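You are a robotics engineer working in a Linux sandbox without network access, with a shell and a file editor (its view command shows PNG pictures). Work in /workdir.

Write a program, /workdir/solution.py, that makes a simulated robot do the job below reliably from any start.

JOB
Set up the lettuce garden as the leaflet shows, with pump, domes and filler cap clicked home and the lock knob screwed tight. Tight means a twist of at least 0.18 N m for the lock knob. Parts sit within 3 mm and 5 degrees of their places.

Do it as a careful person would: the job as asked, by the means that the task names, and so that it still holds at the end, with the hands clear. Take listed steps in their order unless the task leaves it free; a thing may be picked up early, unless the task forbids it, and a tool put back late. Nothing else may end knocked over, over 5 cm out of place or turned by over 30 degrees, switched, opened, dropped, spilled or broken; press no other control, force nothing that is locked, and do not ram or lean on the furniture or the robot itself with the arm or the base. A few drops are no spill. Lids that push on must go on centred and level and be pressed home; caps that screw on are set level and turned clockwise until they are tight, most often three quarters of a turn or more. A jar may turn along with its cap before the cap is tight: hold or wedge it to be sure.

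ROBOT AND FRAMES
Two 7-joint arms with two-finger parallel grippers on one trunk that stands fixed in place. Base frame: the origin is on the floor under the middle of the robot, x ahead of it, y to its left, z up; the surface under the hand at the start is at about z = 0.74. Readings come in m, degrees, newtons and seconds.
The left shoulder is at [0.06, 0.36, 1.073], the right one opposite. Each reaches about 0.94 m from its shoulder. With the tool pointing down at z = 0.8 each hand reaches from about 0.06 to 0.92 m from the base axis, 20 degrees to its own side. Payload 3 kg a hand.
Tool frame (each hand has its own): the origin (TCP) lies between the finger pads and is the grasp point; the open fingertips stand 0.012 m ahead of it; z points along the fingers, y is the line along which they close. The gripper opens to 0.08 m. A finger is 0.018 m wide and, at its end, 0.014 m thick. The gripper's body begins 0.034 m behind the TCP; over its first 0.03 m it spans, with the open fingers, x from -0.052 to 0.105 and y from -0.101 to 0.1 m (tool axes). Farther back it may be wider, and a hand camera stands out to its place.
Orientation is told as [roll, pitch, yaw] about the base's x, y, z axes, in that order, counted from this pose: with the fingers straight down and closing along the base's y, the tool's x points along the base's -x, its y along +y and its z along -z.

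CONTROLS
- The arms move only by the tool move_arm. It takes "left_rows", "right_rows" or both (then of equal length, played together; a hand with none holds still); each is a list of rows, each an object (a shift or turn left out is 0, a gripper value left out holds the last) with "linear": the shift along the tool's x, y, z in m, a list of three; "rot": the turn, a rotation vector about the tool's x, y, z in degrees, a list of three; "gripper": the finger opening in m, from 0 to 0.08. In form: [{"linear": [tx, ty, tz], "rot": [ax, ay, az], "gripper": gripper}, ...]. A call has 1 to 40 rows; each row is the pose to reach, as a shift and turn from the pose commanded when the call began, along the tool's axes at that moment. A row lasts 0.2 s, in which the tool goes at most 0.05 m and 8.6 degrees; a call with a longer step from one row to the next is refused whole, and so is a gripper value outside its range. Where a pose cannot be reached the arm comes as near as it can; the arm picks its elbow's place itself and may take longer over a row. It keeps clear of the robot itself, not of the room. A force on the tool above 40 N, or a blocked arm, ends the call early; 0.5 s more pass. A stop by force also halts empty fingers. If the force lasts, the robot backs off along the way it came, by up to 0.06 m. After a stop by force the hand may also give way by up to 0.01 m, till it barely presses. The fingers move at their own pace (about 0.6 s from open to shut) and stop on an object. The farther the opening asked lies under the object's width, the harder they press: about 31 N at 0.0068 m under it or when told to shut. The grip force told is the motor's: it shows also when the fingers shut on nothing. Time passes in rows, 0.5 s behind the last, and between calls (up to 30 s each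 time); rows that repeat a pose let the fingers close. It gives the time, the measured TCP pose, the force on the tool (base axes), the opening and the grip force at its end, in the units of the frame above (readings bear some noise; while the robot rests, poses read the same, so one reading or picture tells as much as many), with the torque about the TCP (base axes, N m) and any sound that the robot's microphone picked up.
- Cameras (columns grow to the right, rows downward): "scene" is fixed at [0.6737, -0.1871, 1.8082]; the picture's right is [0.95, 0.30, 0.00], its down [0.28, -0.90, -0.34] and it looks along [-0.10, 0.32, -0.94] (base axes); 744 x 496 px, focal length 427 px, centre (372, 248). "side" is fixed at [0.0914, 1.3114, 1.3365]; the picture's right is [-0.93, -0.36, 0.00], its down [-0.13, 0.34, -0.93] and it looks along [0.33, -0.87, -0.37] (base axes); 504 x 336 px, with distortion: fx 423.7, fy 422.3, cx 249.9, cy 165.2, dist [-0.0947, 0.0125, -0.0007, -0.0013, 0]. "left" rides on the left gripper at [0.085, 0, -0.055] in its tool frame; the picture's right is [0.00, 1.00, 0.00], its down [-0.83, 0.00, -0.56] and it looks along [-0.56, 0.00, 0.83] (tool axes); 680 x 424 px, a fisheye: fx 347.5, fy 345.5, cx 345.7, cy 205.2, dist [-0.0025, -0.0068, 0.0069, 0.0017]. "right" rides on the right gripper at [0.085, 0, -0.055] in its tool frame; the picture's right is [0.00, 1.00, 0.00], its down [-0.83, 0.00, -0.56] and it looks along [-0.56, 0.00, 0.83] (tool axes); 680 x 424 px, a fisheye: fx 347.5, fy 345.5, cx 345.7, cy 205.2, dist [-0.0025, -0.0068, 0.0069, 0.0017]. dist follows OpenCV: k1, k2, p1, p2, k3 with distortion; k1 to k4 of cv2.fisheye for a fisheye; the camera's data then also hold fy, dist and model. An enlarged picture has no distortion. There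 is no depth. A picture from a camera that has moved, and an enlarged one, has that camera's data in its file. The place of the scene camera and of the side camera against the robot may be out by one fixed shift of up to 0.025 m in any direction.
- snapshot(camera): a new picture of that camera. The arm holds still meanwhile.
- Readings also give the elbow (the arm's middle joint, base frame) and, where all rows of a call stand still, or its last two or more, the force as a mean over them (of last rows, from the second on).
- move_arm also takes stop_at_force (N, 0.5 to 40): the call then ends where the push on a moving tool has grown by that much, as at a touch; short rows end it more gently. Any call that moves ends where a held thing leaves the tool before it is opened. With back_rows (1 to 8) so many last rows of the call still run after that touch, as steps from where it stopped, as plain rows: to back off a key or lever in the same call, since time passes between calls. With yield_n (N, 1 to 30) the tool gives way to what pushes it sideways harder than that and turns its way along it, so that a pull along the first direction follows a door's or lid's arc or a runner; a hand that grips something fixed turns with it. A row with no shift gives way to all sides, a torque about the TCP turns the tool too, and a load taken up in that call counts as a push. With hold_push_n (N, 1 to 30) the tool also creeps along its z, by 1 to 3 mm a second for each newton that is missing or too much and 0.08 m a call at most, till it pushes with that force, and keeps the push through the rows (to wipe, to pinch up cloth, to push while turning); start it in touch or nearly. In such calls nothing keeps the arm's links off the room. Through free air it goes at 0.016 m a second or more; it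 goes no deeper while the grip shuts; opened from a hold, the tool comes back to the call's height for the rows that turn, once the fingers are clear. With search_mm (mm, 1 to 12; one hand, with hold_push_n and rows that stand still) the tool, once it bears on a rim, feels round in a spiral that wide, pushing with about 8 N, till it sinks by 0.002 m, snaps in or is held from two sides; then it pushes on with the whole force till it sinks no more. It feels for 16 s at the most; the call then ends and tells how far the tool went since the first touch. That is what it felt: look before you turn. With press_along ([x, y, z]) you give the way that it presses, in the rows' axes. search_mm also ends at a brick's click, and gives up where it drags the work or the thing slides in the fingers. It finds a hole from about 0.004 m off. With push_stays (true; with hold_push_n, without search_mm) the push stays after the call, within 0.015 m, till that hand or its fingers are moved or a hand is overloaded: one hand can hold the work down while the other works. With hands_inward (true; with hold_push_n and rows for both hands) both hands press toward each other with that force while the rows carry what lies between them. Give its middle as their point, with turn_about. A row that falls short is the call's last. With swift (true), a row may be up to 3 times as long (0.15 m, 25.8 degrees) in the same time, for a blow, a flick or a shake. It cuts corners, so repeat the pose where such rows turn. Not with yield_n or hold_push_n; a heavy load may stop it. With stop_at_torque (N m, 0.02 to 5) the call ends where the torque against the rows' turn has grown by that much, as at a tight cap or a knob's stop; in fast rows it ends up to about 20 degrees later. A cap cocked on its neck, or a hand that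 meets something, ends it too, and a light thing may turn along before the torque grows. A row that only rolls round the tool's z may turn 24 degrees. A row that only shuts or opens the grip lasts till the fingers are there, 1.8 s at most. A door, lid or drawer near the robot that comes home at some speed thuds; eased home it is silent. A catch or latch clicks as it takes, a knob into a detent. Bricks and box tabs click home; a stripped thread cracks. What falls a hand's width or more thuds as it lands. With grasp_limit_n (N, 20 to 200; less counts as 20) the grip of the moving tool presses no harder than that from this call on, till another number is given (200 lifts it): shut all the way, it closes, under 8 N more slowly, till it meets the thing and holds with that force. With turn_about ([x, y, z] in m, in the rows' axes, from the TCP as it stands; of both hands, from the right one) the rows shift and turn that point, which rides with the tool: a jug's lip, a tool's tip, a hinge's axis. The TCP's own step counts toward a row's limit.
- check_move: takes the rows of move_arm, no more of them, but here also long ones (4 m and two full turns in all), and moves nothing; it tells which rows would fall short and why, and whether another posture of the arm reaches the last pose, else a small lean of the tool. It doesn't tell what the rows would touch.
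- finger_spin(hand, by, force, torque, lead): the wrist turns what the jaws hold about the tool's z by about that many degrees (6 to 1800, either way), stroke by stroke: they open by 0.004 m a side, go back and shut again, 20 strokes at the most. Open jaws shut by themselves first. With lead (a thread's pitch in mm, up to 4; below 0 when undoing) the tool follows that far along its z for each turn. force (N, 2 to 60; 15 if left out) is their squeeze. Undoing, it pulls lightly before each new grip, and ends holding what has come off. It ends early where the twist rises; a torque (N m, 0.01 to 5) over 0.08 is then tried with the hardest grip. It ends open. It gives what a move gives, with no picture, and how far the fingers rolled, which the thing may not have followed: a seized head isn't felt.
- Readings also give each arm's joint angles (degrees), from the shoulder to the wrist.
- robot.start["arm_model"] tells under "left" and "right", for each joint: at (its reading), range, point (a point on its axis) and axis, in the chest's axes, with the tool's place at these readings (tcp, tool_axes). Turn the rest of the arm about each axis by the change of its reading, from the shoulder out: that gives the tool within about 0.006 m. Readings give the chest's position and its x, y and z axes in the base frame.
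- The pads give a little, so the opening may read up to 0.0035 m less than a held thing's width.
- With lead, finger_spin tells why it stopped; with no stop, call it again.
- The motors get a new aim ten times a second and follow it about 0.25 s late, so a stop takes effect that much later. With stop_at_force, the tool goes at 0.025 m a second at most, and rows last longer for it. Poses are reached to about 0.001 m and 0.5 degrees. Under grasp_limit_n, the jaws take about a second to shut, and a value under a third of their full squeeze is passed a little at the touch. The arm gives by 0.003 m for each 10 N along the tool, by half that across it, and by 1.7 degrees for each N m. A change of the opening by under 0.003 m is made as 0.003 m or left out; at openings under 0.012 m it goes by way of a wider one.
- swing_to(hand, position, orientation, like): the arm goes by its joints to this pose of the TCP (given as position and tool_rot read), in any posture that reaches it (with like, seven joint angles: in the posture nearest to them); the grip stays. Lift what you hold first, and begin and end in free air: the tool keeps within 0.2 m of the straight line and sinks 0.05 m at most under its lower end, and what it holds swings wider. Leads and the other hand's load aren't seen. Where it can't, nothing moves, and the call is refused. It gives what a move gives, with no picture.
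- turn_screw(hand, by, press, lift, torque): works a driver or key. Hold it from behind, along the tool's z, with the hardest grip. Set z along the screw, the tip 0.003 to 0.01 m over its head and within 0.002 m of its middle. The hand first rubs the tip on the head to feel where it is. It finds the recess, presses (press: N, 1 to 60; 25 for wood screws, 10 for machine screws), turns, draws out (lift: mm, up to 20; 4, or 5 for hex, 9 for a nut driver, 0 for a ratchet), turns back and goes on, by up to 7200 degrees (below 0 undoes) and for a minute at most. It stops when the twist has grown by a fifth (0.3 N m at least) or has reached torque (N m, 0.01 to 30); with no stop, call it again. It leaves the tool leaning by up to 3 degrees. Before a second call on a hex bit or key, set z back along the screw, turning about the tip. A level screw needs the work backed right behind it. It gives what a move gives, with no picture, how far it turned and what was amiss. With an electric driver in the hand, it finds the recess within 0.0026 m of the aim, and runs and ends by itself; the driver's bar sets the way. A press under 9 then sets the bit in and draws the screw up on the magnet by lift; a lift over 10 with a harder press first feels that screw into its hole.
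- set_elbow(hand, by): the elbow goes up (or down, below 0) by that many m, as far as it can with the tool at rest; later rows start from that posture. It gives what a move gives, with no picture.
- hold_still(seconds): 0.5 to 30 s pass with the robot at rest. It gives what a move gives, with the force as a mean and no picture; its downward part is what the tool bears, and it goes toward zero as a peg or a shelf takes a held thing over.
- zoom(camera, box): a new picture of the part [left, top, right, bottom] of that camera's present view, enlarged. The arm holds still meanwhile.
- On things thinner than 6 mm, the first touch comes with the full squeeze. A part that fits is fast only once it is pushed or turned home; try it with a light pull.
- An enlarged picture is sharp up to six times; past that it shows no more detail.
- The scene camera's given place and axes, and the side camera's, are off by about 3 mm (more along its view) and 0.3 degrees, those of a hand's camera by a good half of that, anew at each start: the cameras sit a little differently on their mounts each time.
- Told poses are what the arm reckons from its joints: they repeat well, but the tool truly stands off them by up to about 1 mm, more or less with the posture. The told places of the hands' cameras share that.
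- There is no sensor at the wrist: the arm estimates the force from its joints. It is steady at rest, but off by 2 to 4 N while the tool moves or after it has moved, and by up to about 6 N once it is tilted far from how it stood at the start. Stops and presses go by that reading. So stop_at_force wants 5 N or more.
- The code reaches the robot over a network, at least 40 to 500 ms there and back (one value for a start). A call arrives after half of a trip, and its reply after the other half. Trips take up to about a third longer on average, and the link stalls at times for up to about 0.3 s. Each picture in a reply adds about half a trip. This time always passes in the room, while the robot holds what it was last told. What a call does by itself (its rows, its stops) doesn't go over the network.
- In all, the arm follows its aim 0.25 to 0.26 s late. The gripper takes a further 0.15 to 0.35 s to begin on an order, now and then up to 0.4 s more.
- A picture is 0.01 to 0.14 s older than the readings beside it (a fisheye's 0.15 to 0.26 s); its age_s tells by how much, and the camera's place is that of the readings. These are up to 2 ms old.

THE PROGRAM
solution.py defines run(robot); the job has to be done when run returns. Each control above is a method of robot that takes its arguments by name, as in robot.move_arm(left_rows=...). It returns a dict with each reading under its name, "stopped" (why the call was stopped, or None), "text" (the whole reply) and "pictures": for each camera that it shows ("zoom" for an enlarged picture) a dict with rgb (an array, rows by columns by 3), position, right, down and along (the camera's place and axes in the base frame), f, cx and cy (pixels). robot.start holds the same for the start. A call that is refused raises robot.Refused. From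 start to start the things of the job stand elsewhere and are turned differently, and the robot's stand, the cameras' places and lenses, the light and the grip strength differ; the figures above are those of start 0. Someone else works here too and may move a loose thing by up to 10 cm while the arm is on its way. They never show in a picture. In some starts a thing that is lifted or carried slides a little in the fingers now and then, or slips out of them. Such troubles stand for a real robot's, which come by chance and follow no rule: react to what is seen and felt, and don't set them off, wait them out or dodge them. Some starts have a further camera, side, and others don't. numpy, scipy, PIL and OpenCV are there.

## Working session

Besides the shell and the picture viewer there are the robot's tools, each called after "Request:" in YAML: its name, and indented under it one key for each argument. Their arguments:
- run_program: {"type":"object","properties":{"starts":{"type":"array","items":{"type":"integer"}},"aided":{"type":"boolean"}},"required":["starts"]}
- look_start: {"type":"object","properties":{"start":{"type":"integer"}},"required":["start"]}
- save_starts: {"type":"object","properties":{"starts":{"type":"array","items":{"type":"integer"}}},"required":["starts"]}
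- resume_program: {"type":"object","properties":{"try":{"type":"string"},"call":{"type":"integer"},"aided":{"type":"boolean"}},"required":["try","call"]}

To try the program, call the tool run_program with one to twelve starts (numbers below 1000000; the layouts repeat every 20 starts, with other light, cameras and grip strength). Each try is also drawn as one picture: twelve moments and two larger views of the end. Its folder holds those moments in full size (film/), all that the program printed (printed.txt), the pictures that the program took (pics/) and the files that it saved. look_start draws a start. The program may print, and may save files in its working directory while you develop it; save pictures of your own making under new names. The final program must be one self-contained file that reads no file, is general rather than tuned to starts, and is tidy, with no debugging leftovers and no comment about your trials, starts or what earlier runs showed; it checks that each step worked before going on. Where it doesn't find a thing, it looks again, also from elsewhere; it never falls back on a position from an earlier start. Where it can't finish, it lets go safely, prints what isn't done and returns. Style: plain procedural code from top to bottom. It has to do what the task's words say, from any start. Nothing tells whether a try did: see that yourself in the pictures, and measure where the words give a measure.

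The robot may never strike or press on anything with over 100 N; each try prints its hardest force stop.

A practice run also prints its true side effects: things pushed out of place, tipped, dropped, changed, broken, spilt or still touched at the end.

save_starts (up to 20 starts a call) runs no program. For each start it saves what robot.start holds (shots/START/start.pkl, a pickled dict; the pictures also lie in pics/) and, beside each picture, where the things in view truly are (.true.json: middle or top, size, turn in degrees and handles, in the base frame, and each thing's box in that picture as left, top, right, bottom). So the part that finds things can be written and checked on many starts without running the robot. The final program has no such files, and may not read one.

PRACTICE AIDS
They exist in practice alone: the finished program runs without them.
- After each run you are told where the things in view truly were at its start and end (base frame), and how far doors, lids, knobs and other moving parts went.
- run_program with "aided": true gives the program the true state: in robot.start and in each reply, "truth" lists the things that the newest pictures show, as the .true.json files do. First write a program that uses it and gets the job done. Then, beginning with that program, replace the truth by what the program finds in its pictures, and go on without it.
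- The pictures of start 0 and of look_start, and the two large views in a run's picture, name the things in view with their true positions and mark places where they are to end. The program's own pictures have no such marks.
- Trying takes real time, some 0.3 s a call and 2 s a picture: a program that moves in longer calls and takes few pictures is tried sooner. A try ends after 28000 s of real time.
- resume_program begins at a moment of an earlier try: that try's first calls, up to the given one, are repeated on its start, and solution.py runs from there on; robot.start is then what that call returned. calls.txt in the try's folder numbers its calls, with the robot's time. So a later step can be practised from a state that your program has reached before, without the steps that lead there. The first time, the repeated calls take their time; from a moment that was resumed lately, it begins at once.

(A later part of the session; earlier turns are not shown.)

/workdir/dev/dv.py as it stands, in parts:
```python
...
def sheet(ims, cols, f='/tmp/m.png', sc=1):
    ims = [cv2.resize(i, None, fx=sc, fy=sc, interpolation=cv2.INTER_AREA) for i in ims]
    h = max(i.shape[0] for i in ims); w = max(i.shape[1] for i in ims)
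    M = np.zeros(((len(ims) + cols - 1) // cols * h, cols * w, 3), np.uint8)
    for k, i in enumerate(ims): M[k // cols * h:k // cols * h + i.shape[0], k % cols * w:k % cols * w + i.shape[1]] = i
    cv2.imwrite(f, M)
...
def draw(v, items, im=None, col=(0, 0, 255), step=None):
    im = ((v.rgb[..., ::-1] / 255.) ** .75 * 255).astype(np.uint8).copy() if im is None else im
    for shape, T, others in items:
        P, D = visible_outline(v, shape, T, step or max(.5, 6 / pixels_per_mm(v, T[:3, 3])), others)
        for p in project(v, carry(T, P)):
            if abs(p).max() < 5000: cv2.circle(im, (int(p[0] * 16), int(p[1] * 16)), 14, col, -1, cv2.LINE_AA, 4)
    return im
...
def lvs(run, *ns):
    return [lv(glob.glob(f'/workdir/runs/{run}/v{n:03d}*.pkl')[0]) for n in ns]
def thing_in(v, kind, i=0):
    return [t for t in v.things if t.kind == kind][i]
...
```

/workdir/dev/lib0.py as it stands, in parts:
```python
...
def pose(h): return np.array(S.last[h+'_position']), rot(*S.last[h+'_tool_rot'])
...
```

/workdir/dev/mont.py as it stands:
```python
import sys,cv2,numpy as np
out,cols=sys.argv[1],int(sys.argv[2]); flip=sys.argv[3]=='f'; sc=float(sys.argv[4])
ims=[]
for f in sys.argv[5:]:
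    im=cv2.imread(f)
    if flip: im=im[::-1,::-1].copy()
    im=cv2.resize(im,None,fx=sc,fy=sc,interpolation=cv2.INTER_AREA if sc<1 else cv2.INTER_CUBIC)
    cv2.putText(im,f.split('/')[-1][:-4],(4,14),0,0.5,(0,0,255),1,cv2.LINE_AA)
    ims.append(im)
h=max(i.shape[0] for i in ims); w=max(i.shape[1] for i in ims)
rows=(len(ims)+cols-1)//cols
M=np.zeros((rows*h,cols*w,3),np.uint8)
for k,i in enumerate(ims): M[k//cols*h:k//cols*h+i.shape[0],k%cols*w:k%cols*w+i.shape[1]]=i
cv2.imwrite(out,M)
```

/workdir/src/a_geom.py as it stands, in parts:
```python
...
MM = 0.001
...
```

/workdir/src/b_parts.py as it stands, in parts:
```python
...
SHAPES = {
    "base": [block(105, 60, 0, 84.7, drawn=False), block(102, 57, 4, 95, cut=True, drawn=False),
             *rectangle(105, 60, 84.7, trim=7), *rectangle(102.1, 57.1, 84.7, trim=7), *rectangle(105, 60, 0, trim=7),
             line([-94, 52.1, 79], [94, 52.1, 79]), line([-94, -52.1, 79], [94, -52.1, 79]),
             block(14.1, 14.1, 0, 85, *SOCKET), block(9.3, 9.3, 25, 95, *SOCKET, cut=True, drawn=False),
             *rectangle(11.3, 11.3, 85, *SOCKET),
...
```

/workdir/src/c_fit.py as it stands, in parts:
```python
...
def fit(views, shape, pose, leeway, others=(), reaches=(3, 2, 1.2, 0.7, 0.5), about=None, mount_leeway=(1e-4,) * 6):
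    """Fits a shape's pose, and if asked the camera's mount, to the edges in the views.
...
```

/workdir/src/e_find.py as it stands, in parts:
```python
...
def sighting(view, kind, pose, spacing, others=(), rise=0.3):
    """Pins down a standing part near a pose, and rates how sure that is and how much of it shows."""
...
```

Request:
run_program:
  starts: [21,23,26,28,29,30,32,35]
  aided: true

```text
start 21: the program ran to its end; ended at 201 s after 101 calls; force stops 0; side effects: none; picture: runs/013_start21/film.png
truly, at the start (base frame, m): garden base middle [0.641, 0.155, 0.782], turned -7.0 degrees; grow deck middle [0.717, 0.445, 0.757], turned -87.0 degrees; water gauge middle [0.688, 0.303, 0.785], turned -87.0 degrees; grow basket middle [0.613, 0.511, 0.771], turned -87.0 degrees; seed plug middle [0.554, 0.508, 0.774], turned -87.0 degrees; grow basket middle [0.617, 0.443, 0.771], turned -87.0 degrees; seed plug middle [0.558, 0.44, 0.774], turned -87.0 degrees; grow basket middle [0.621, 0.376, 0.771], turned -87.0 degrees; seed plug middle [0.562, 0.372, 0.774], turned -87.0 degrees; grow basket middle [0.625, 0.308, 0.771], turned -87.0 degrees; seed plug middle [0.566, 0.304, 0.774], turned -87.0 degrees; lamp post middle [0.755, -0.273, 0.859], turned -93.0 degrees; lamp hood middle [0.717, -0.129, 0.757], turned -93.0 degrees; water pump middle [0.753, 0.307, 0.768], turned -87.0 degrees; grow dome middle [0.719, 0.031, 0.758], turned -104.0 degrees; grow dome middle [0.581, -0.109, 0.762], turned -93.0 degrees
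truly, at the end (base frame, m): garden base middle [0.641, 0.155, 0.782], turned -7.0 degrees; grow deck middle [0.64, 0.141, 0.832], turned -8.0 degrees; water gauge middle [0.688, 0.303, 0.785], turned -87.0 degrees; grow basket middle [0.613, 0.511, 0.771], turned -87.0 degrees; seed plug middle [0.554, 0.508, 0.774], turned -87.0 degrees; grow basket middle [0.617, 0.443, 0.771], turned -87.0 degrees; seed plug middle [0.558, 0.44, 0.774], turned -87.0 degrees; grow basket middle [0.621, 0.376, 0.771], turned -87.0 degrees; seed plug middle [0.562, 0.372, 0.774], turned -87.0 degrees; grow basket middle [0.625, 0.308, 0.771], turned -87.0 degrees; seed plug middle [0.566, 0.304, 0.774], turned -87.0 degrees; lamp post middle [0.755, -0.273, 0.859], turned -93.0 degrees; lamp hood middle [0.717, -0.129, 0.757], turned -93.0 degrees; water pump middle [0.639, 0.141, 0.77], turned -7.0 degrees; grow dome middle [0.719, 0.031, 0.758], turned -104.0 degrees; grow dome middle [0.581, -0.109, 0.762], turned -93.0 degrees
p", deck, offset(*CAP_HOLE, -7))
    ~~~~~~~^^^^^^^^^^^^^^^^^^^^^^^^^^^^^^^^^^^^
  File "solution.py", line 1005, in install
    pick(thing, way)
    ~~~~^^^^^^^^^^^^
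  File "solution.py", line 865, in pick
    raise Trouble(f"the {kind} was not gripped")
<run_path>.Trouble: the cap was not gripped

real 95.1897406578064 calls 101

start 23: the program ran to its end; ended at 569 s after 336 calls; force stops 0; side effects: none; picture: runs/013_start23/film.png
truly, at the start (base frame, m): garden base middle [0.634, 0.02, 0.782], turned 169.0 degrees; grow deck middle [0.712, 0.315, 0.757], turned -90.0 degrees; water gauge middle [0.675, 0.175, 0.785], turned -90.0 degrees; grow basket middle [0.612, 0.387, 0.771], turned -90.0 degrees; seed plug middle [0.553, 0.387, 0.774], turned -90.0 degrees; grow basket middle [0.612, 0.319, 0.771], turned -90.0 degrees; seed plug middle [0.553, 0.319, 0.774], turned -90.0 degrees; grow basket middle [0.612, 0.251, 0.771], turned -90.0 degrees; seed plug middle [0.553, 0.251, 0.774], turned -90.0 degrees; grow basket middle [0.612, 0.183, 0.771], turned -90.0 degrees; seed plug middle [0.553, 0.183, 0.774], turned -90.0 degrees; lamp post middle [0.73, -0.447, 0.859], turned -95.0 degrees; lamp hood middle [0.697, -0.302, 0.757], turned -95.0 degrees; water pump middle [0.74, 0.175, 0.768], turned -90.0 degrees; grow dome middle [0.535, -0.117, 0.758], turned -31.0 degrees; grow dome middle [0.563, -0.277, 0.762], turned -95.0 degrees
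truly, at the end (base frame, m): garden base middle [0.634, 0.02, 0.782], turned 169.0 degrees; grow deck middle [0.637, 0.034, 0.832], turned 169.0 degrees; water gauge middle [0.63, -0.002, 0.811], turned -43.0 degrees; grow basket middle [0.704, 0.048, 0.812], turned -58.0 degrees; seed plug middle [0.704, 0.048, 0.819], turned -116.0 degrees; grow basket middle [0.693, -0.004, 0.812], turned -56.0 degrees; seed plug middle [0.694, -0.004, 0.819], turned -116.0 degrees; grow basket middle [0.582, 0.072, 0.812], turned -116.0 degrees; seed plug middle [0.582, 0.073, 0.819], turned -116.0 degrees; grow basket middle [0.571, 0.019, 0.812], turned -85.0 degrees; seed plug middle [0.571, 0.019, 0.819], turned -55.0 degrees; lamp post middle [0.73, -0.447, 0.859], turned -95.0 degrees; lamp hood middle [0.697, -0.302, 0.757], turned -95.0 degrees; water pump middle [0.637, 0.034, 0.77], turned 170.0 degrees; grow dome middle [0.535, -0.117, 0.758], turned -31.0 degrees; grow dome middle [0.563, -0.277, 0.762], turned -95.0 degrees
"dome", basket, offset(z=52))
    ~~~~~~~^^^^^^^^^^^^^^^^^^^^^^^^^^^^^^
  File "solution.py", line 1005, in install
    pick(thing, way)
    ~~~~^^^^^^^^^^^^
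  File "solution.py", line 850, in pick
    raise Trouble(f"the {kind} is not where it was")
<run_path>.Trouble: the dome is not where it was

real 353.7479705810547 calls 336

start 26: the program ran to its end; ended at 578 s after 332 calls; force stops 0; side effects: none; picture: runs/013_start26/film.png
truly, at the start (base frame, m): garden base middle [0.559, 0.04, 0.782], turned 31.0 degrees; grow deck middle [0.612, 0.365, 0.757], turned -90.0 degrees; water gauge middle [0.575, 0.225, 0.785], turned -90.0 degrees; grow basket middle [0.512, 0.437, 0.771], turned -90.0 degrees; seed plug middle [0.453, 0.437, 0.774], turned -90.0 degrees; grow basket middle [0.512, 0.369, 0.771], turned -90.0 degrees; seed plug middle [0.453, 0.369, 0.774], turned -90.0 degrees; grow basket middle [0.512, 0.301, 0.771], turned -90.0 degrees; seed plug middle [0.453, 0.301, 0.774], turned -90.0 degrees; grow basket middle [0.512, 0.233, 0.771], turned -90.0 degrees; seed plug middle [0.453, 0.233, 0.774], turned -90.0 degrees; lamp post middle [0.656, -0.35, 0.859], turned -86.0 degrees; lamp hood middle [0.6, -0.211, 0.757], turned -86.0 degrees; water pump middle [0.64, 0.225, 0.768], turned -90.0 degrees; grow dome middle [0.458, -0.143, 0.762], turned -86.0 degrees; grow dome middle [0.463, -0.209, 0.762], turned -86.0 degrees
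truly, at the end (base frame, m): garden base middle [0.552, 0.042, 0.782], turned 31.0 degrees; grow deck middle [0.559, 0.03, 0.832], turned 31.0 degrees; water gauge middle [0.541, 0.061, 0.811], turned -134.0 degrees; grow basket middle [0.493, 0.022, 0.812], turned -104.0 degrees; seed plug middle [0.492, 0.022, 0.819], turned -89.0 degrees; grow basket middle [0.519, -0.025, 0.812], turned -89.0 degrees; seed plug middle [0.519, -0.025, 0.819], turned -119.0 degrees; grow basket middle [0.627, 0.038, 0.812], turned -103.0 degrees; seed plug middle [0.627, 0.038, 0.819], turned -119.0 degrees; grow basket middle [0.599, 0.085, 0.812], turned -134.0 degrees; seed plug middle [0.599, 0.085, 0.819], turned -89.0 degrees; lamp post middle [0.656, -0.35, 0.859], turned -86.0 degrees; lamp hood middle [0.6, -0.211, 0.757], turned -86.0 degrees; water pump middle [0.559, 0.03, 0.77], turned 31.0 degrees; grow dome middle [0.458, -0.143, 0.762], turned -86.0 degrees; grow dome middle [0.463, -0.209, 0.762], turned -86.0 degrees
"dome", basket, offset(z=52))
    ~~~~~~~^^^^^^^^^^^^^^^^^^^^^^^^^^^^^^
  File "solution.py", line 1005, in install
    pick(thing, way)
    ~~~~^^^^^^^^^^^^
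  File "solution.py", line 850, in pick
    raise Trouble(f"the {kind} is not where it was")
<run_path>.Trouble: the dome is not where it was

real 354.9971516132355 calls 332

start 28: the program ran to its end; ended at 41 s after 30 calls; force stops 0; side effects: none; picture: runs/013_start28/film.png
truly, at the start (base frame, m): garden base middle [0.589, 0.05, 0.782], turned 86.0 degrees; grow deck middle [0.671, 0.352, 0.757], turned -90.0 degrees; water gauge middle [0.634, 0.212, 0.785], turned -90.0 degrees; grow basket middle [0.571, 0.424, 0.771], turned -90.0 degrees; seed plug middle [0.512, 0.424, 0.774], turned -90.0 degrees; grow basket middle [0.571, 0.356, 0.771], turned -90.0 degrees; seed plug middle [0.512, 0.356, 0.774], turned -90.0 degrees; grow basket middle [0.571, 0.288, 0.771], turned -90.0 degrees; seed plug middle [0.512, 0.288, 0.774], turned -90.0 degrees; grow basket middle [0.571, 0.22, 0.771], turned -90.0 degrees; seed plug middle [0.512, 0.22, 0.774], turned -90.0 degrees; lamp post middle [0.741, -0.365, 0.859], turned -82.0 degrees; lamp hood middle [0.674, -0.232, 0.757], turned -82.0 degrees; water pump middle [0.699, 0.213, 0.768], turned -90.0 degrees; grow dome middle [0.528, -0.174, 0.762], turned -82.0 degrees; grow dome middle [0.538, -0.24, 0.762], turned -82.0 degrees
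truly, at the end (base frame, m): garden base middle [0.589, 0.05, 0.782], turned 86.0 degrees; grow deck middle [0.671, 0.352, 0.757], turned -90.0 degrees; water gauge middle [0.634, 0.212, 0.785], turned -90.0 degrees; grow basket middle [0.571, 0.424, 0.771], turned -90.0 degrees; seed plug middle [0.512, 0.424, 0.774], turned -90.0 degrees; grow basket middle [0.571, 0.356, 0.771], turned -90.0 degrees; seed plug middle [0.512, 0.356, 0.774], turned -90.0 degrees; grow basket middle [0.571, 0.288, 0.771], turned -90.0 degrees; seed plug middle [0.512, 0.288, 0.774], turned -90.0 degrees; grow basket middle [0.571, 0.22, 0.771], turned -90.0 degrees; seed plug middle [0.512, 0.22, 0.774], turned -90.0 degrees; lamp post middle [0.741, -0.365, 0.859], turned -82.0 degrees; lamp hood middle [0.674, -0.232, 0.757], turned -82.0 degrees; water pump middle [0.669, 0.208, 0.768], turned -93.0 degrees; grow dome middle [0.528, -0.174, 0.762], turned -82.0 degrees; grow dome middle [0.538, -0.24, 0.762], turned -82.0 degrees
stall("pump", base, offset(z=5))
    ~~~~~~~^^^^^^^^^^^^^^^^^^^^^^^^^^^
  File "solution.py", line 1005, in install
    pick(thing, way)
    ~~~~^^^^^^^^^^^^
  File "solution.py", line 850, in pick
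    raise Trouble(f"the {kind} is not where it was")
<run_path>.Trouble: the pump is not where it was

real 24.228455543518066 calls 30

start 29: the program ran to its end; ended at 736 s after 406 calls; force stops 0; side effects: none; picture: runs/013_start29/film.png
truly, at the start (base frame, m): garden base middle [0.517, 0.092, 0.782], turned 150.0 degrees; grow deck middle [0.616, 0.408, 0.757], turned -92.0 degrees; water gauge middle [0.575, 0.269, 0.785], turned -92.0 degrees; grow basket middle [0.518, 0.483, 0.771], turned -92.0 degrees; seed plug middle [0.459, 0.485, 0.774], turned -92.0 degrees; grow basket middle [0.516, 0.415, 0.771], turned -92.0 degrees; seed plug middle [0.457, 0.417, 0.774], turned -92.0 degrees; grow basket middle [0.514, 0.347, 0.771], turned -92.0 degrees; seed plug middle [0.455, 0.349, 0.774], turned -92.0 degrees; grow basket middle [0.512, 0.279, 0.771], turned -92.0 degrees; seed plug middle [0.453, 0.281, 0.774], turned -92.0 degrees; lamp post middle [0.669, -0.315, 0.859], turned -94.0 degrees; lamp hood middle [0.633, -0.17, 0.757], turned -94.0 degrees; water pump middle [0.64, 0.267, 0.768], turned -92.0 degrees; grow dome middle [0.523, -0.073, 0.762], turned -49.0 degrees; grow dome middle [0.497, -0.148, 0.762], turned -94.0 degrees
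truly, at the end (base frame, m): garden base middle [0.517, 0.092, 0.782], turned 150.0 degrees; grow deck middle [0.525, 0.104, 0.832], turned 150.0 degrees; water gauge middle [0.508, 0.073, 0.811], turned -60.0 degrees; grow basket middle [0.486, 0.159, 0.812], turned -46.0 degrees; seed plug middle [0.458, 0.111, 0.819], turned -90.0 degrees; grow basket middle [0.566, 0.05, 0.812], turned -76.0 degrees; seed plug middle [0.486, 0.159, 0.819], turned -121.0 degrees; grow basket middle [0.592, 0.098, 0.812], turned -106.0 degrees; seed plug middle [0.593, 0.099, 0.819], turned -120.0 degrees; grow basket middle [0.458, 0.111, 0.812], turned -76.0 degrees; seed plug middle [0.567, 0.05, 0.819], turned -75.0 degrees; lamp post middle [0.669, -0.315, 0.859], turned -94.0 degrees; lamp hood middle [0.633, -0.17, 0.757], turned -94.0 degrees; water pump middle [0.524, 0.104, 0.77], turned 150.0 degrees; grow dome middle [0.523, -0.073, 0.762], turned -49.0 degrees; grow dome middle [0.486, 0.159, 0.855], turned -105.0 degrees
"dome", basket, offset(z=52))
    ~~~~~~~^^^^^^^^^^^^^^^^^^^^^^^^^^^^^^
  File "solution.py", line 1005, in install
    pick(thing, way)
    ~~~~^^^^^^^^^^^^
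  File "solution.py", line 850, in pick
    raise Trouble(f"the {kind} is not where it was")
<run_path>.Trouble: the dome is not where it was

real 443.0419890880585 calls 406

start 30: the program ran to its end; ended at 994 s after 489 calls; force stops 0; side effects: none; picture: runs/013_start30/film.png
truly, at the start (base frame, m): garden base middle [0.662, -0.021, 0.782], turned -95.0 degrees; grow deck middle [0.708, 0.306, 0.757], turned -88.0 degrees; water gauge middle [0.677, 0.165, 0.785], turned -88.0 degrees; grow basket middle [0.605, 0.374, 0.771], turned -88.0 degrees; seed plug middle [0.546, 0.372, 0.774], turned -88.0 degrees; grow basket middle [0.608, 0.306, 0.771], turned -88.0 degrees; seed plug middle [0.549, 0.304, 0.774], turned -88.0 degrees; grow basket middle [0.611, 0.238, 0.771], turned -88.0 degrees; seed plug middle [0.552, 0.236, 0.774], turned -88.0 degrees; grow basket middle [0.613, 0.171, 0.771], turned -88.0 degrees; seed plug middle [0.554, 0.168, 0.774], turned -88.0 degrees; lamp post middle [0.744, -0.417, 0.859], turned -92.0 degrees; lamp hood middle [0.702, -0.274, 0.757], turned -92.0 degrees; water pump middle [0.742, 0.168, 0.768], turned -88.0 degrees; grow dome middle [0.539, -0.092, 0.758], turned -154.0 degrees; grow dome middle [0.566, -0.258, 0.762], turned -92.0 degrees
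truly, at the end (base frame, m): garden base middle [0.663, -0.021, 0.782], turned -95.0 degrees; grow deck middle [0.649, -0.02, 0.832], turned -96.0 degrees; water gauge middle [0.685, -0.024, 0.811], turned -80.0 degrees; grow basket middle [0.629, 0.044, 0.812], turned -32.0 degrees; seed plug middle [0.629, 0.044, 0.819], turned -64.0 degrees; grow basket middle [0.682, 0.04, 0.812], turned -37.0 degrees; seed plug middle [0.683, 0.04, 0.819], turned -64.0 degrees; grow basket middle [0.617, -0.08, 0.812], turned -50.0 degrees; seed plug middle [0.617, -0.08, 0.819], turned -64.0 degrees; grow basket middle [0.671, -0.084, 0.812], turned -50.0 degrees; seed plug middle [0.671, -0.084, 0.819], turned -80.0 degrees; lamp post middle [0.721, -0.027, 0.881], turned -95.0 degrees; lamp hood middle [0.669, -0.022, 0.978], turned -96.0 degrees; water pump middle [0.649, -0.02, 0.77], turned -95.0 degrees; grow dome middle [0.671, -0.084, 0.855], turned 174.0 degrees; grow dome middle [0.617, -0.08, 0.855], turned -95.0 degrees
real 633.0069415569305 calls 489

start 32: the program ran to its end; ended at 975 s after 511 calls; force stops 0; side effects: none; picture: runs/013_start32/film.png
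truly, at the start (base frame, m): garden base middle [0.695, 0.098, 0.782], turned -80.0 degrees; grow deck middle [0.712, 0.415, 0.757], turned -90.0 degrees; water gauge middle [0.675, 0.275, 0.785], turned -90.0 degrees; grow basket middle [0.612, 0.487, 0.771], turned -90.0 degrees; seed plug middle [0.553, 0.487, 0.774], turned -90.0 degrees; grow basket middle [0.612, 0.419, 0.771], turned -90.0 degrees; seed plug middle [0.553, 0.419, 0.774], turned -90.0 degrees; grow basket middle [0.612, 0.351, 0.771], turned -90.0 degrees; seed plug middle [0.553, 0.351, 0.774], turned -90.0 degrees; grow basket middle [0.612, 0.283, 0.771], turned -90.0 degrees; seed plug middle [0.553, 0.283, 0.774], turned -90.0 degrees; lamp post middle [0.751, -0.29, 0.859], turned -88.0 degrees; lamp hood middle [0.699, -0.15, 0.757], turned -88.0 degrees; water pump middle [0.74, 0.275, 0.768], turned -90.0 degrees; grow dome middle [0.5, -0.075, 0.758], turned 160.0 degrees; grow dome middle [0.563, -0.142, 0.762], turned -88.0 degrees
truly, at the end (base frame, m): garden base middle [0.692, 0.099, 0.782], turned -78.0 degrees; grow deck middle [0.679, 0.096, 0.832], turned -78.0 degrees; water gauge middle [0.713, 0.104, 0.811], turned -93.0 degrees; grow basket middle [0.719, 0.042, 0.812], turned -94.0 degrees; seed plug middle [0.719, 0.042, 0.819], turned -94.0 degrees; grow basket middle [0.666, 0.03, 0.812], turned -92.0 degrees; seed plug middle [0.665, 0.031, 0.819], turned -62.0 degrees; grow basket middle [0.64, 0.15, 0.812], turned -122.0 degrees; seed plug middle [0.639, 0.15, 0.819], turned -62.0 degrees; grow basket middle [0.692, 0.162, 0.812], turned -48.0 degrees; seed plug middle [0.692, 0.162, 0.819], turned -93.0 degrees; lamp post middle [0.749, 0.112, 0.881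], turned -78.0 degrees; lamp hood middle [0.698, 0.101, 0.978], turned -78.0 degrees; water pump middle [0.678, 0.096, 0.77], turned -78.0 degrees; grow dome middle [0.64, 0.15, 0.855], turned 161.0 degrees; grow dome middle [0.692, 0.162, 0.855], turned -37.0 degrees
real 623.1491520404816 calls 511

start 35: the program ran to its end; ended at 662 s after 357 calls; force stops 0; side effects: none; picture: runs/013_start35/film.png
truly, at the start (base frame, m): garden base middle [0.56, 0.038, 0.782], turned 91.0 degrees; grow deck middle [0.652, 0.354, 0.757], turned -88.0 degrees; water gauge middle [0.621, 0.212, 0.785], turned -88.0 degrees; grow basket middle [0.549, 0.422, 0.771], turned -88.0 degrees; seed plug middle [0.49, 0.419, 0.774], turned -88.0 degrees; grow basket middle [0.552, 0.354, 0.771], turned -88.0 degrees; seed plug middle [0.493, 0.351, 0.774], turned -88.0 degrees; grow basket middle [0.555, 0.286, 0.771], turned -88.0 degrees; seed plug middle [0.496, 0.283, 0.774], turned -88.0 degrees; grow basket middle [0.558, 0.218, 0.771], turned -88.0 degrees; seed plug middle [0.499, 0.215, 0.774], turned -88.0 degrees; lamp post middle [0.696, -0.352, 0.859], turned -83.0 degrees; lamp hood middle [0.632, -0.217, 0.757], turned -83.0 degrees; water pump middle [0.686, 0.215, 0.768], turned -88.0 degrees; grow dome middle [0.68, -0.034, 0.758], turned 123.0 degrees; grow dome middle [0.495, -0.223, 0.762], turned -83.0 degrees
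truly, at the end (base frame, m): garden base middle [0.56, 0.038, 0.782], turned 91.0 degrees; grow deck middle [0.574, 0.038, 0.832], turned 91.0 degrees; water gauge middle [0.538, 0.036, 0.811], turned -88.0 degrees; grow basket middle [0.547, -0.025, 0.812], turned -89.0 degrees; seed plug middle [0.548, -0.026, 0.819], turned -89.0 degrees; grow basket middle [0.602, -0.023, 0.812], turned -150.0 degrees; seed plug middle [0.603, -0.022, 0.819], turned -59.0 degrees; grow basket middle [0.599, 0.099, 0.812], turned -134.0 degrees; seed plug middle [0.598, 0.1, 0.819], turned -58.0 degrees; grow basket middle [0.545, 0.098, 0.812], turned -28.0 degrees; seed plug middle [0.545, 0.099, 0.819], turned -74.0 degrees; lamp post middle [0.696, -0.352, 0.859], turned -83.0 degrees; lamp hood middle [0.632, -0.217, 0.757], turned -83.0 degrees; water pump middle [0.574, 0.038, 0.77], turned 90.0 degrees; grow dome middle [0.68, -0.034, 0.758], turned 123.0 degrees; grow dome middle [0.495, -0.223, 0.762], turned -83.0 degrees
"dome", basket, offset(z=52))
    ~~~~~~~^^^^^^^^^^^^^^^^^^^^^^^^^^^^^^
  File "solution.py", line 1005, in install
    pick(thing, way)
    ~~~~^^^^^^^^^^^^
  File "solution.py", line 850, in pick
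    raise Trouble(f"the {kind} is not where it was")
<run_path>.Trouble: the dome is not where it was

real 393.14508962631226 calls 357
```

```bash
cd /workdir; for s in 21 23 26 28 29 35; do echo == $s; grep -v '^   \.' runs/013_start$s/log.txt | grep -v Traceback | tail -n 3 | cut -c1-150; done; for s in 30 32; do echo == $s; grep -v '^   \.' runs/013_start$s/log.txt | sed -n '/way post/,$p' | cut -c1-330; done; grep finger_spin runs/013_start3[02]/log.txt | cut -c1-400
```

```text
== 21
#93 v18 calibrated right 0.793 [-0.4  -1.57 -2.  ] [0.6395, 0.1409, 0.8268]
#97 v19 sight cap 0.783 [-0.49  1.56  0.33] err -
#101 v19 gripped cap 0 [-0.1   0.    0.47]
== 23
#330 v64 placed plug 0.679 [ 0.74 -0.18 -1.7 ] err [-0.5  0.  -1.9] yaw 0 tilt 0
#330 v64 way dome hand=right yaw=150 lean=0 turn=75 effort=33.7
#336 v65 sight dome 0.0297 [11.72  0.74  0.01] err -
== 26
#326 v64 placed plug 0.665 [ 2.4   0.1  -2.13] err [-0.1  0.3 -1. ] yaw 0 tilt 0
#326 v64 way dome hand=right yaw=30 lean=0 turn=285 effort=31.4
#332 v65 sight dome 0.372 [-1.01 -0.28  0.42] err -
== 28
#7 v0 way pump hand=left yaw=315 lean=0 turn=0 effort=52.1
#26 v5 calibrated left 0.893 [0.36 1.21 2.2 ] [0.6708, 0.3539, 0.7492]
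#30 v6 sight pump 0.315 [-2.79  0.34  0.34] err [27.2  5.3  0.3] yaw 2 tilt 0
== 29
#402 v76 placed dome 0.882 [-0.07  0.01  0.64] err [-0.5  0.5  0.9] yaw 0 tilt 0
#402 v76 way dome hand=left yaw=90 lean=0 turn=135 effort=45.4
#406 v77 sight dome 0.288 [-0.21  0.31  1.52] err [-0.2  0.3  1.5] yaw 0 tilt 0
== 35
#353 v68 placed dome 0.94 [0.83 1.35 1.31] err -
#353 v68 way dome hand=right yaw=30 lean=0 turn=225 effort=32.7
#357 v69 sight dome 0.379 [-0.06 -1.6   0.32] err -
== 30
#416 v80 way post hand=right yaw=90 lean=0 turn=0 effort=24
#420 v81 sight post 0.657 [ 1.28 -0.38  0.28] err [ 1.3 -0.4  0.3] yaw 2 tilt 0
#424 v81 gripped post 0.0176 [0.12 0.   0.22]
#429 v82 hold kept post 0.701 [ 0.07  0.63 -0.12] [0.24 0.1  0.05] err [ 1.3 -0.5  0.8] yaw -0 tilt 0
#429 v82 hold slid post 0.742 [ 0.16  0.66 -0.85] [0.26 0.2  0.02] err [ 0.8 -0.4  1.5] yaw -0 tilt 0
#431 v84 host base 0.94 [ 1.79 -0.74  0.07] 0.0234 err [ 0.4 -0.8  0.1] yaw -0 tilt 0
#434 v84 entry post False [ 0.14 -0.29 53.82]
#435 v84 slide post False [0.44 0.41 1.52]
#436 v84 press post [0.84 0.61 0.32] 
#440 v85 placed post 0.836 [-0.43  0.16  1.17] err [ 1.1 -1.4  0.1] yaw -0 tilt 0
#440 v85 way hood hand=right yaw=90 lean=0 turn=0 effort=25.1
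#445 v86 sight hood 0.985 [1.04 0.14 1.35] err [1.  0.1 1.4] yaw 1 tilt 0
#449 v86 gripped hood 0.0216 [-0.54 -0.    0.24]
#454 v87 hold kept hood 0.915 [-0.17  0.72 -0.56] [0.33 0.1  0.14] err [ 0.7 -0.   1.9] yaw 0 tilt 0
#454 v87 hold slid hood 0.915 [-0.18  0.72 -0.56] [0.33 0.11 0.14] err [ 0.7 -0.   1.9] yaw 0 tilt 0
#455 v88 host post 0.83 [-1.16 -0.15  1.01] 0.294 err [-0.  -1.5  1. ] yaw -0 tilt 0
#458 v88 entry hood False [-0.13 -0.63 24.72]
#459 v88 slide hood False [0.27 0.57 0.72]
#460 v88 press hood [ 0.27  0.77 -2.18] 
#464 v89 placed hood 0.529 [-1.25  0.88  2.3 ] err [ 2.6 -2.3  8. ] yaw -0 tilt 3
#464 v89 way knob hand=right yaw=90 lean=0 turn=0 effort=26.1
#468 v90 sight knob 0.465 [1.8  0.59 0.08] err -
#472 v90 gripped knob 0.029 [-0.91 -0.    0.41]
#477 v91 hold kept knob 0.308 [ 0.95 -0.81 -0.45] [0.59 0.3  0.  ] err -
#477 v91 hold slid knob 0.61 [0.6  0.69 1.96] [ 0.09 -0.01 -0.  ] err -
#479 v93 host hood 0.845 [1.05 0.25 1.73] 3 err [ 2.4 -1.1  8.7] yaw -0 tilt 3
#482 v93 entry knob False [0.31 0.18 0.34]
#483 v93 press knob [0.41 0.08 0.34] 
#484 v93 spin [-0.89 -1.32 -2.06] 25, 1.2699] / chest position: [0.0001, -0.0001, 1.0732] / chest axes: [[1.0, 0.0, 0.0], [0.0, 1.0, 0.0], [0.0, 0.0, 1.0]] / fingers rolled: 980.0 / strokes: 6 {'stopped': None, 'time_s': 882.3, 'fingers rolled': 980.0, 'strokes': 6}
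#485 v93 spin [ 0.81 -2.22 -3.36] 309, 1.269] / chest position: [0.0001, -0.0001, 1.0732] / chest axes: [[1.0, 0.0, 0.0], [0.0, 1.0, 0.0], [0.0, 0.0, 1.0]] / fingers rolled: 890.0 / strokes: 6 {'stopped': None, 'time_s': 944.7, 'fingers rolled': 890.0, 'strokes': 6}
#486 v93 spin [ 1.01 -2.62 -4.26] xes: [[1.0, 0.0, 0.0], [0.0, 1.0, 0.0], [0.0, 0.0, 1.0]] / fingers rolled: 312.0 / strokes: 5 / stopped: the twist at the wrist rose to the torque asked for {'stopped': 'the twist at the wrist rose to the torque asked for', 'time_s': 990.2, 'fingers rolled': 312.0, 'strokes': 5}
#489 v94 placed knob 0.399 [-1.29 -1.97  0.77] err -
== 32
#421 v80 way post hand=right yaw=270 lean=24 turn=0 effort=55.2
#426 v81 sight post 0.762 [-0.17 -0.2  -0.21] err [-0.2 -0.2 -0.2] yaw -0 tilt 0
#430 v81 gripped post 0.0176 [0.3563, 0.0, 0.8219]
#436 v82 hold kept post 0.85 [0.27 0.07 0.23] [ 0.27 -0.07  0.2 ] err [0.4 1.4 0. ] yaw 0 tilt 1
#436 v82 hold slid post 0.857 [0.24 0.07 0.28] [ 0.27 -0.09  0.19] err [ 0.3  1.4 -0.1] yaw 0 tilt 1
#438 v84 host base 0.734 [-3.89 -2.65 -0.91] 1.04 err [-2.  -0.1 -0.9] yaw 0 tilt 0
#441 v84 entry post False [ 0.38 -0.15 53.65]
#442 v84 slide post False [-0.12 -0.25  2.15]
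#443 v84 press post [-0.12  0.25  2.05] 
#447 v85 placed post 0.868 [-0.53  0.04  2.28] err [-1.  -0.1 -2.3] yaw 0 tilt 0
#447 v85 way hood hand=right yaw=270 lean=10 turn=0 effort=46.3
#452 v86 sight hood 0.991 [ 0.57  0.33 -0.59] err [ 0.6  0.3 -0.6] yaw -0 tilt 0
#455 v86 gripped hood 0.0216 [-0.33  0.   -0.07]
#460 v87 hold kept hood 0.941 [ 0.67  0.02 -0.37] [ 0.11  0.15 -0.18] err [0.8 0.3 0.9] yaw -0 tilt 1
#460 v87 hold slid hood 0.941 [ 0.67  0.02 -0.37] [ 0.11  0.16 -0.18] err [0.8 0.3 0.9] yaw -0 tilt 1
#461 v88 host post 0.833 [ 1.05 -1.   -0.71] 0.464 err [ 0.1 -1.1 -0.7] yaw 0 tilt 0
#464 v88 entry hood False [-0.64 -0.23 24.  ]
#465 v88 slide hood False [0.36 0.27 1.5 ]
#466 v88 press hood [ 0.96  0.77 -1.4 ] 
#470 v89 placed hood 0.987 [-1.58 -0.26  0.72] err [2.3 0.8 6.3] yaw 0 tilt 3
#475 v90 sight knob 0.455 [-1.71  1.34  0.77] err -
#478 v90 gripped knob 0.0288 [ 0.41 -0.    0.23]
#485 v90 way knob hand=left yaw=15 lean=0 turn=75 effort=36.8
#491 v91 sight knob 0.474 [2.07 0.35 0.26] err -
#494 v91 gripped knob 0.0288 [0.14 0.   0.03]
#499 v92 hold kept knob 0.553 [-0.13 -0.25 -0.05] [-0.16 -0.17 -0.  ] err -
#499 v92 hold slid knob 0.547 [-0.14 -0.24 -0.05] [-0.14 -0.17  0.  ] err -
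#501 v94 host hood 0.87 [0.05 0.31 0.78] 3.11 err [0.8 0.9 7.8] yaw 0 tilt 3
#504 v94 entry knob False [-0.14 -0.16  0.47]
#505 v94 press knob [-0.34 -0.06  0.47] 
#506 v94 spin [ 1.16  0.24 -1.03]  -0.5271, 1.3179] / chest position: [-0.0, 0.0, 1.073] / chest axes: [[1.0, 0.0, 0.0], [0.0, 1.0, 0.0], [0.0, 0.0, 1.0]] / fingers rolled: 1140.0 / strokes: 7 {'stopped': None, 'time_s': 872.1, 'fingers rolled': 1140.0, 'strokes': 7}
#507 v94 spin [ 1.36  1.64 -3.23] , -0.5261, 1.3181] / chest position: [-0.0, 0.0, 1.073] / chest axes: [[1.0, 0.0, 0.0], [0.0, 1.0, 0.0], [0.0, 0.0, 1.0]] / fingers rolled: 900.0 / strokes: 6 {'stopped': None, 'time_s': 936.0, 'fingers rolled': 900.0, 'strokes': 6}
#508 v94 spin [ 1.36  1.74 -3.63] xes: [[1.0, 0.0, 0.0], [0.0, 1.0, 0.0], [0.0, 0.0, 1.0]] / fingers rolled: 136.0 / strokes: 4 / stopped: the twist at the wrist rose to the torque asked for {'stopped': 'the twist at the wrist rose to the torque asked for', 'time_s': 971.8, 'fingers rolled': 136.0, 'strokes': 4}
#511 v95 placed knob 0.538 [ 0.26 -1.13 -0.86] err -
runs/013_start30/log.txt:   .484 t=882.3 finger_spin {'hand': 'right', 'by': 1440, 'force': 20, 'torque': 0.3, 'lead': 1.0} p=[0.7199, -0.0272, 1.016] r=[0.6, 0.2, -84.9] F=[1.2, 1.3, -0.1] M=[0.15, 0.15, 0.01] w=0.0449 g=0.1 STOP=None | fingers rolled: 980.0 / strokes: 6
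runs/013_start30/log.txt:   .485 t=944.7 finger_spin {'hand': 'right', 'by': 1440, 'force': 20, 'torque': 0.3, 'lead': 1.0} p=[0.7216, -0.0281, 1.0147] r=[0.5, 0.1, -74.5] F=[1.1, 1.8, 0.3] M=[0.06, 0.13, 0.08] w=0.0448 g=0.1 STOP=None | fingers rolled: 890.0 / strokes: 6
runs/013_start30/log.txt:   .486 t=990.2 finger_spin {'hand': 'right', 'by': 1440, 'force': 20, 'torque': 0.3, 'lead': 1.0} p=[0.7218, -0.0285, 1.0138] r=[0.8, -0.4, -1.3] F=[0.5, 0.6, -0.9] M=[-0.2, 0.02, 0.1] w=0.0449 g=0.1 STOP=the twist at the wrist rose to the torque asked for | fingers rolled: 312.0 / strokes: 5 / stopped: the twist at the wrist rose to the torque asked for
runs/013_start32/log.txt:   .506 t=872.1 finger_spin {'hand': 'left', 'by': 1440, 'force': 20, 'torque': 0.3, 'lead': 1.0} p=[0.7487, 0.1127, 1.0137] r=[0.4, -0.2, 131.6] F=[1.7, 0.5, 1.4] M=[-0.01, 0.19, 0.05] w=0.045 g=0.0 STOP=None | fingers rolled: 1140.0 / strokes: 7
runs/013_start32/log.txt:   .507 t=936.0 finger_spin {'hand': 'left', 'by': 1440, 'force': 20, 'torque': 0.3, 'lead': 1.0} p=[0.7489, 0.1141, 1.0115] r=[0.1, 0.1, 131.2] F=[1.9, 0.2, 0.2] M=[0.02, 0.17, 0.04] w=0.045 g=0.0 STOP=None | fingers rolled: 900.0 / strokes: 6
runs/013_start32/log.txt:   .508 t=971.8 finger_spin {'hand': 'left', 'by': 1440, 'force': 20, 'torque': 0.3, 'lead': 1.0} p=[0.7489, 0.1142, 1.0111] r=[0.0, 0.4, -112.5] F=[0.5, -0.3, 0.7] M=[0.03, 0.09, 0.03] w=0.0454 g=0.1 STOP=the twist at the wrist rose to the torque asked for | fingers rolled: 136.0 / strokes: 4 / stopped: the twist at the wrist rose to the torque asked for
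```

```bash
cd /workdir/runs; python ../dev/mont.py /tmp/m.png 3 n 0.6 $(for s in 21 23 26 28 29 35; do ls 013_start$s/v*.jpg | tail -n 1; done); grep -h 'hold' 013_start*/log.txt | grep -v '^   ' | awk '{k=$4" "$5; n[k]++; s[k]+=$6; if(!(k in m)||$6<m[k])m[k]=$6} END{for(k in n) print k,n[k],s[k]/n[k],m[k]}' | sort -k2; grep -h ' press ' 013_start*/log.txt | awk '{print $4, /snap/?"snap":"-"}' | sort | uniq -c; grep -H -E 'search|slide .* True' 013_start*/log.txt | grep -v '   \.'; grep -h heard 013_start*/log.txt | sed 's/.*heard/heard/' | sort | uniq -c
```

```text
kept basket 24 0.865708 0.817
slid basket 24 0.866125 0.817
slid cap 6 0.930333 0.884
kept cap 6 0.930333 0.889
kept deck 7 0.908571 0.866
slid deck 7 0.91 0.865
slid dome 12 0.775833 0.654
kept dome 12 0.793917 0.74
kept gauge 6 0.814667 0.732
slid gauge 6 0.8565 0.754
kept hood 2 0.928 0.915
slid hood 2 0.928 0.915
kept knob 2 0.4305 0.308
slid knob 2 0.5785 0.547
kept plug 24 0.77175 0.707
slid plug 24 0.776417 0.657
kept post 2 0.7755 0.701
slid post 2 0.7995 0.742
kept pump 7 0.919571 0.911
slid pump 7 0.921429 0.916
     24 basket -
      6 cap snap
      7 deck -
     12 dome snap
      6 gauge -
      2 hood -
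      2 knob -
      2 post -
      7 pump snap
013_start23/log.txt:#67 v12 search deck [-3.07  0.76 -0.29]
013_start26/log.txt:#68 v12 search deck [-8.55  2.16 -1.82]
013_start32/log.txt:#66 v12 search deck [-3.33 -2.58 -0.51]
013_start35/log.txt:#137 v27 search gauge [-2.01 -0.67 -0.52]
     50 heard: snap
```

View /tmp/m.png

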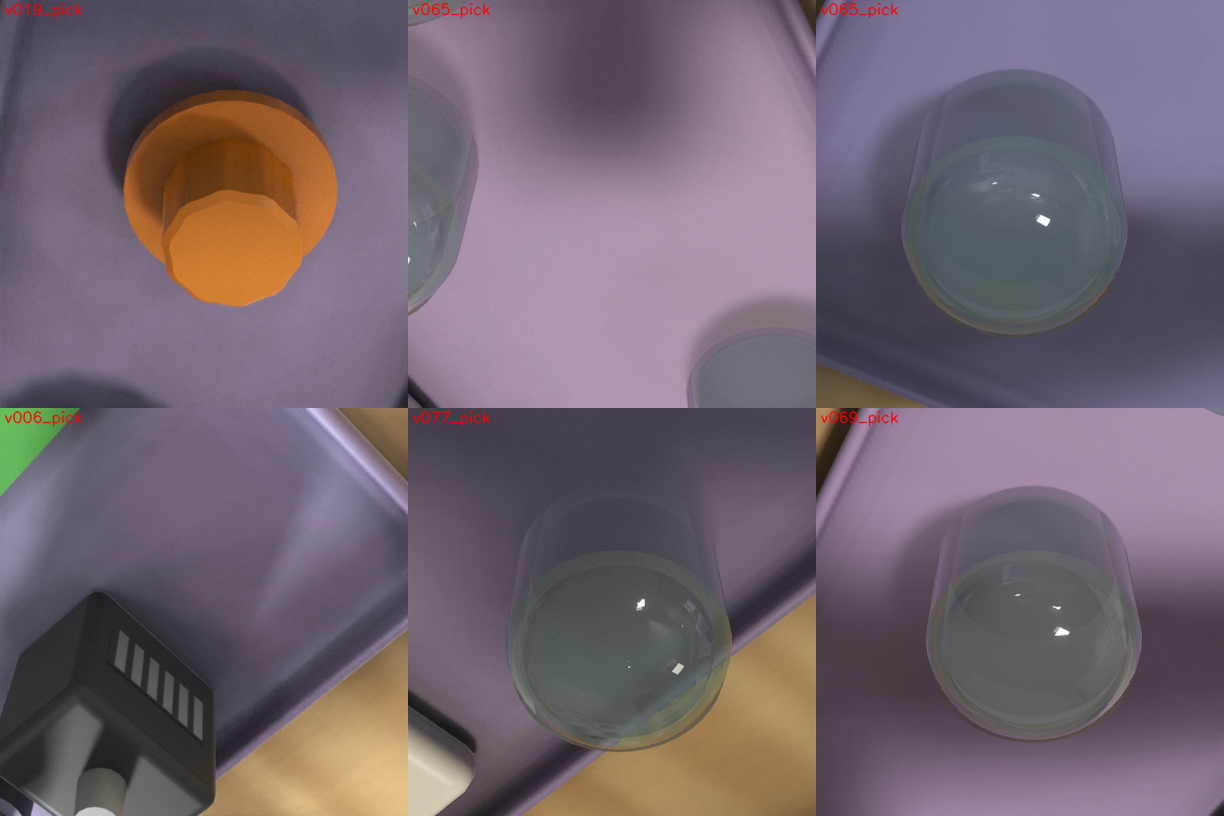

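```bash
cd /workdir; cat > /tmp/t.py <<'E'
exec(open('/workdir/dev/dv.py').read())
ims=[]
for run,n in (('013_start30',90),('013_start32',90),('013_start32',91)):
    v,=lvs(run,n); P=thing_in(v,'knob').pose
    s=sighting(v,'knob',P,2.5*MM); f=fit([v],SHAPES['knob'],s.pose,[2,2,2,.01,.01,.01],reaches=(2,1.5,1,1,.7))
    print(s.score,(s.pose-P)[:3,3]*1e3,f.quality,(f.pose-P)[:3,3]*1e3,f.pose[2,3])
    im=draw(v,[(SHAPES['knob'],s.pose,())]); ims.append(draw(v,[(SHAPES['knob'],f.pose,())],im,(255,0,0)))
sheet(ims,3,sc=.75)
E
python /tmp/t.py; for s in 21 23 26 29 30 32 35; do grep -B4 'entry deck' runs/013_start$s/log.txt | sed -e 's/STOP=stopped.*/STOP/' -e 's/move_arm {.left_rows.://' -e 's/ M=.*STOP/ /' | cut -c1-120; done
```

```text
0.46498093 [1.8  0.59 0.11] 0.46622822 [-0.39  1.07  2.95] 0.7469526843984432
0.47049683 [-1.7   1.34  0.75] 0.4690548 [-1.81  1.32  1.01] 0.7450149983108832
0.48493415 [2.06 0.35 0.27] 0.466126 [1.92 0.33 0.45] 0.7444518660001493
#64 v12 host base 0.799 [-0.26 -0.45 -0.63] 0.634 err [ 0.2 -0.1 -0.6] yaw -1 tilt 0
   .65 t=125.6  1} p=[0.6399, 0.1419, 0.8618] r=[0.4, -0.3, -98.3] F=[-1.9, -0.1, 1.1] =None | 
   .66 t=127.7  6, 'stop_at_force': 8} p=[0.6395, 0.1407, 0.8498] r=[0.3, 0.5, -97.8] F=[-0.1, -0.7, -0.8] =None | 
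   .67 t=130.4  9, 'stop_at_force': 6} p=[0.6398, 0.1408, 0.8411] r=[0.7, 0.1, -98.3] F=[-0.2, 0.9, -0.2] =None | 
#67 v12 entry deck False [ 0.16 -0.38  0.41]
#63 v12 host base 0.9 [ 2.41 -0.51  0.07] 0.312 err [ 2.4 -0.4  0.1] yaw -0 tilt 0
   .64 t=103.3  1} p=[0.6394, 0.0337, 0.8613] r=[-0.2, 10.2, -101.6] F=[1.8, 0.9, 0.2] =None | 
   .65 t=104.9  5, 'stop_at_force': 8} p=[0.6399, 0.0339, 0.8498] r=[-0.2, 10.2, -101.1] F=[1.1, 2.3, -0.1] =None | 
   .66 t=106.9  9, 'stop_at_force': 6} p=[0.6397, 0.0331, 0.8463] r=[-0.2, 10.2, -101.1] F=[0.2, 1.4, 1.8] 
#66 v12 entry deck True [ 0.13 -0.64  5.81]
#64 v12 host base 0.861 [-0.74 -0.22  0.89] 0.367 err [ 0.6 -0.6  0.9] yaw 0 tilt 0
   .65 t=103.9  1} p=[0.5666, 0.0271, 0.8621] r=[0.1, -0.3, -59.2] F=[0.9, 0.7, 0.9] =None | 
   .66 t=105.6  5, 'stop_at_force': 8} p=[0.5671, 0.0278, 0.8506] r=[-0.5, -0.2, -58.7] F=[-0.2, 0.2, 1.4] =None | 
   .67 t=107.2  9, 'stop_at_force': 6} p=[0.5676, 0.0275, 0.8473] r=[-0.4, -0.3, -58.7] F=[-0.3, 0.4, 1.1] 
#67 v12 entry deck True [0.55 0.06 5.78]
#64 v12 host base 0.857 [0.   0.54 0.72] 0.41 err [0.8 0.8 0.7] yaw -0 tilt 0
   .65 t=118.0  1} p=[0.5244, 0.1045, 0.8628] r=[0.1, -0.1, 59.6] F=[1.3, -0.8, 0.3] =None | 
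   .66 t=120.0  6, 'stop_at_force': 8} p=[0.5246, 0.1042, 0.8498] r=[0.1, -0.1, 59.6] F=[2.4, 0.2, 0.1] =None | 
   .67 t=122.4  8, 'stop_at_force': 6} p=[0.5248, 0.1041, 0.8422] r=[0.5, -0.1, 59.6] F=[1.8, 1.7, 0.3] =None | 
#67 v12 entry deck False [ 0.07 -0.28  0.77]
#61 v12 host base 0.817 [-0.68  0.2   0.01] 0.547 err [-1.4 -0.1  0. ] yaw -1 tilt 0
   .62 t=97.3  1} p=[0.6478, -0.0203, 0.8607] r=[0.1, 0.1, 174.8] F=[0.9, 0.0, -3.3] =None | 
   .63 t=98.9  5, 'stop_at_force': 8} p=[0.6495, -0.0193, 0.8497] r=[-0.5, -0.3, 174.4] F=[-0.3, -1.5, -2.8] =None | 
   .64 t=101.4  9, 'stop_at_force': 6} p=[0.6482, -0.0208, 0.8404] r=[-0.1, 0.1, 174.5] F=[0.0, -1.3, -2.0] =None | 
#64 v12 entry deck False [-0.23 -0.68  0.4 ]
#62 v12 host base 0.762 [-0.84  2.62  0.32] 0.619 err [-1.   3.   0.3] yaw 0 tilt 0
   .63 t=91.4  1} p=[0.681, 0.0987, 0.8615] r=[-0.3, -0.2, -169.8] F=[0.1, -0.1, 0.6] =None | 
   .64 t=93.0  5, 'stop_at_force': 8} p=[0.6813, 0.0985, 0.85] r=[0.1, 0.1, -169.7] F=[0.2, 0.5, 1.4] =None | 
   .65 t=95.1  9, 'stop_at_force': 6} p=[0.6818, 0.0985, 0.8467] r=[0.0, 0.2, -170.0] F=[0.0, 1.1, 4.0] 
#65 v12 entry deck True [ 0.67 -0.08  5.99]
#65 v12 host base 0.797 [ 0.5  -0.06  0.11] 0.309 err [0.7 0.4 0.1] yaw 0 tilt 0
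   .66 t=119.9  1} p=[0.5736, 0.038, 0.8622] r=[-0.1, -0.2, 1.4] F=[0.7, -1.2, -1.5] =None | 
   .67 t=121.8  6, 'stop_at_force': 8} p=[0.5739, 0.0378, 0.8493] r=[0.4, 0.0, 0.9] F=[1.2, -0.9, -0.7] =None | 
   .68 t=124.2  8, 'stop_at_force': 6} p=[0.5736, 0.0388, 0.8415] r=[0.3, -0.4, 0.9] F=[0.3, -1.0, 0.0] =None | 
#68 v12 entry deck False [0.03 0.46 0.68]
```

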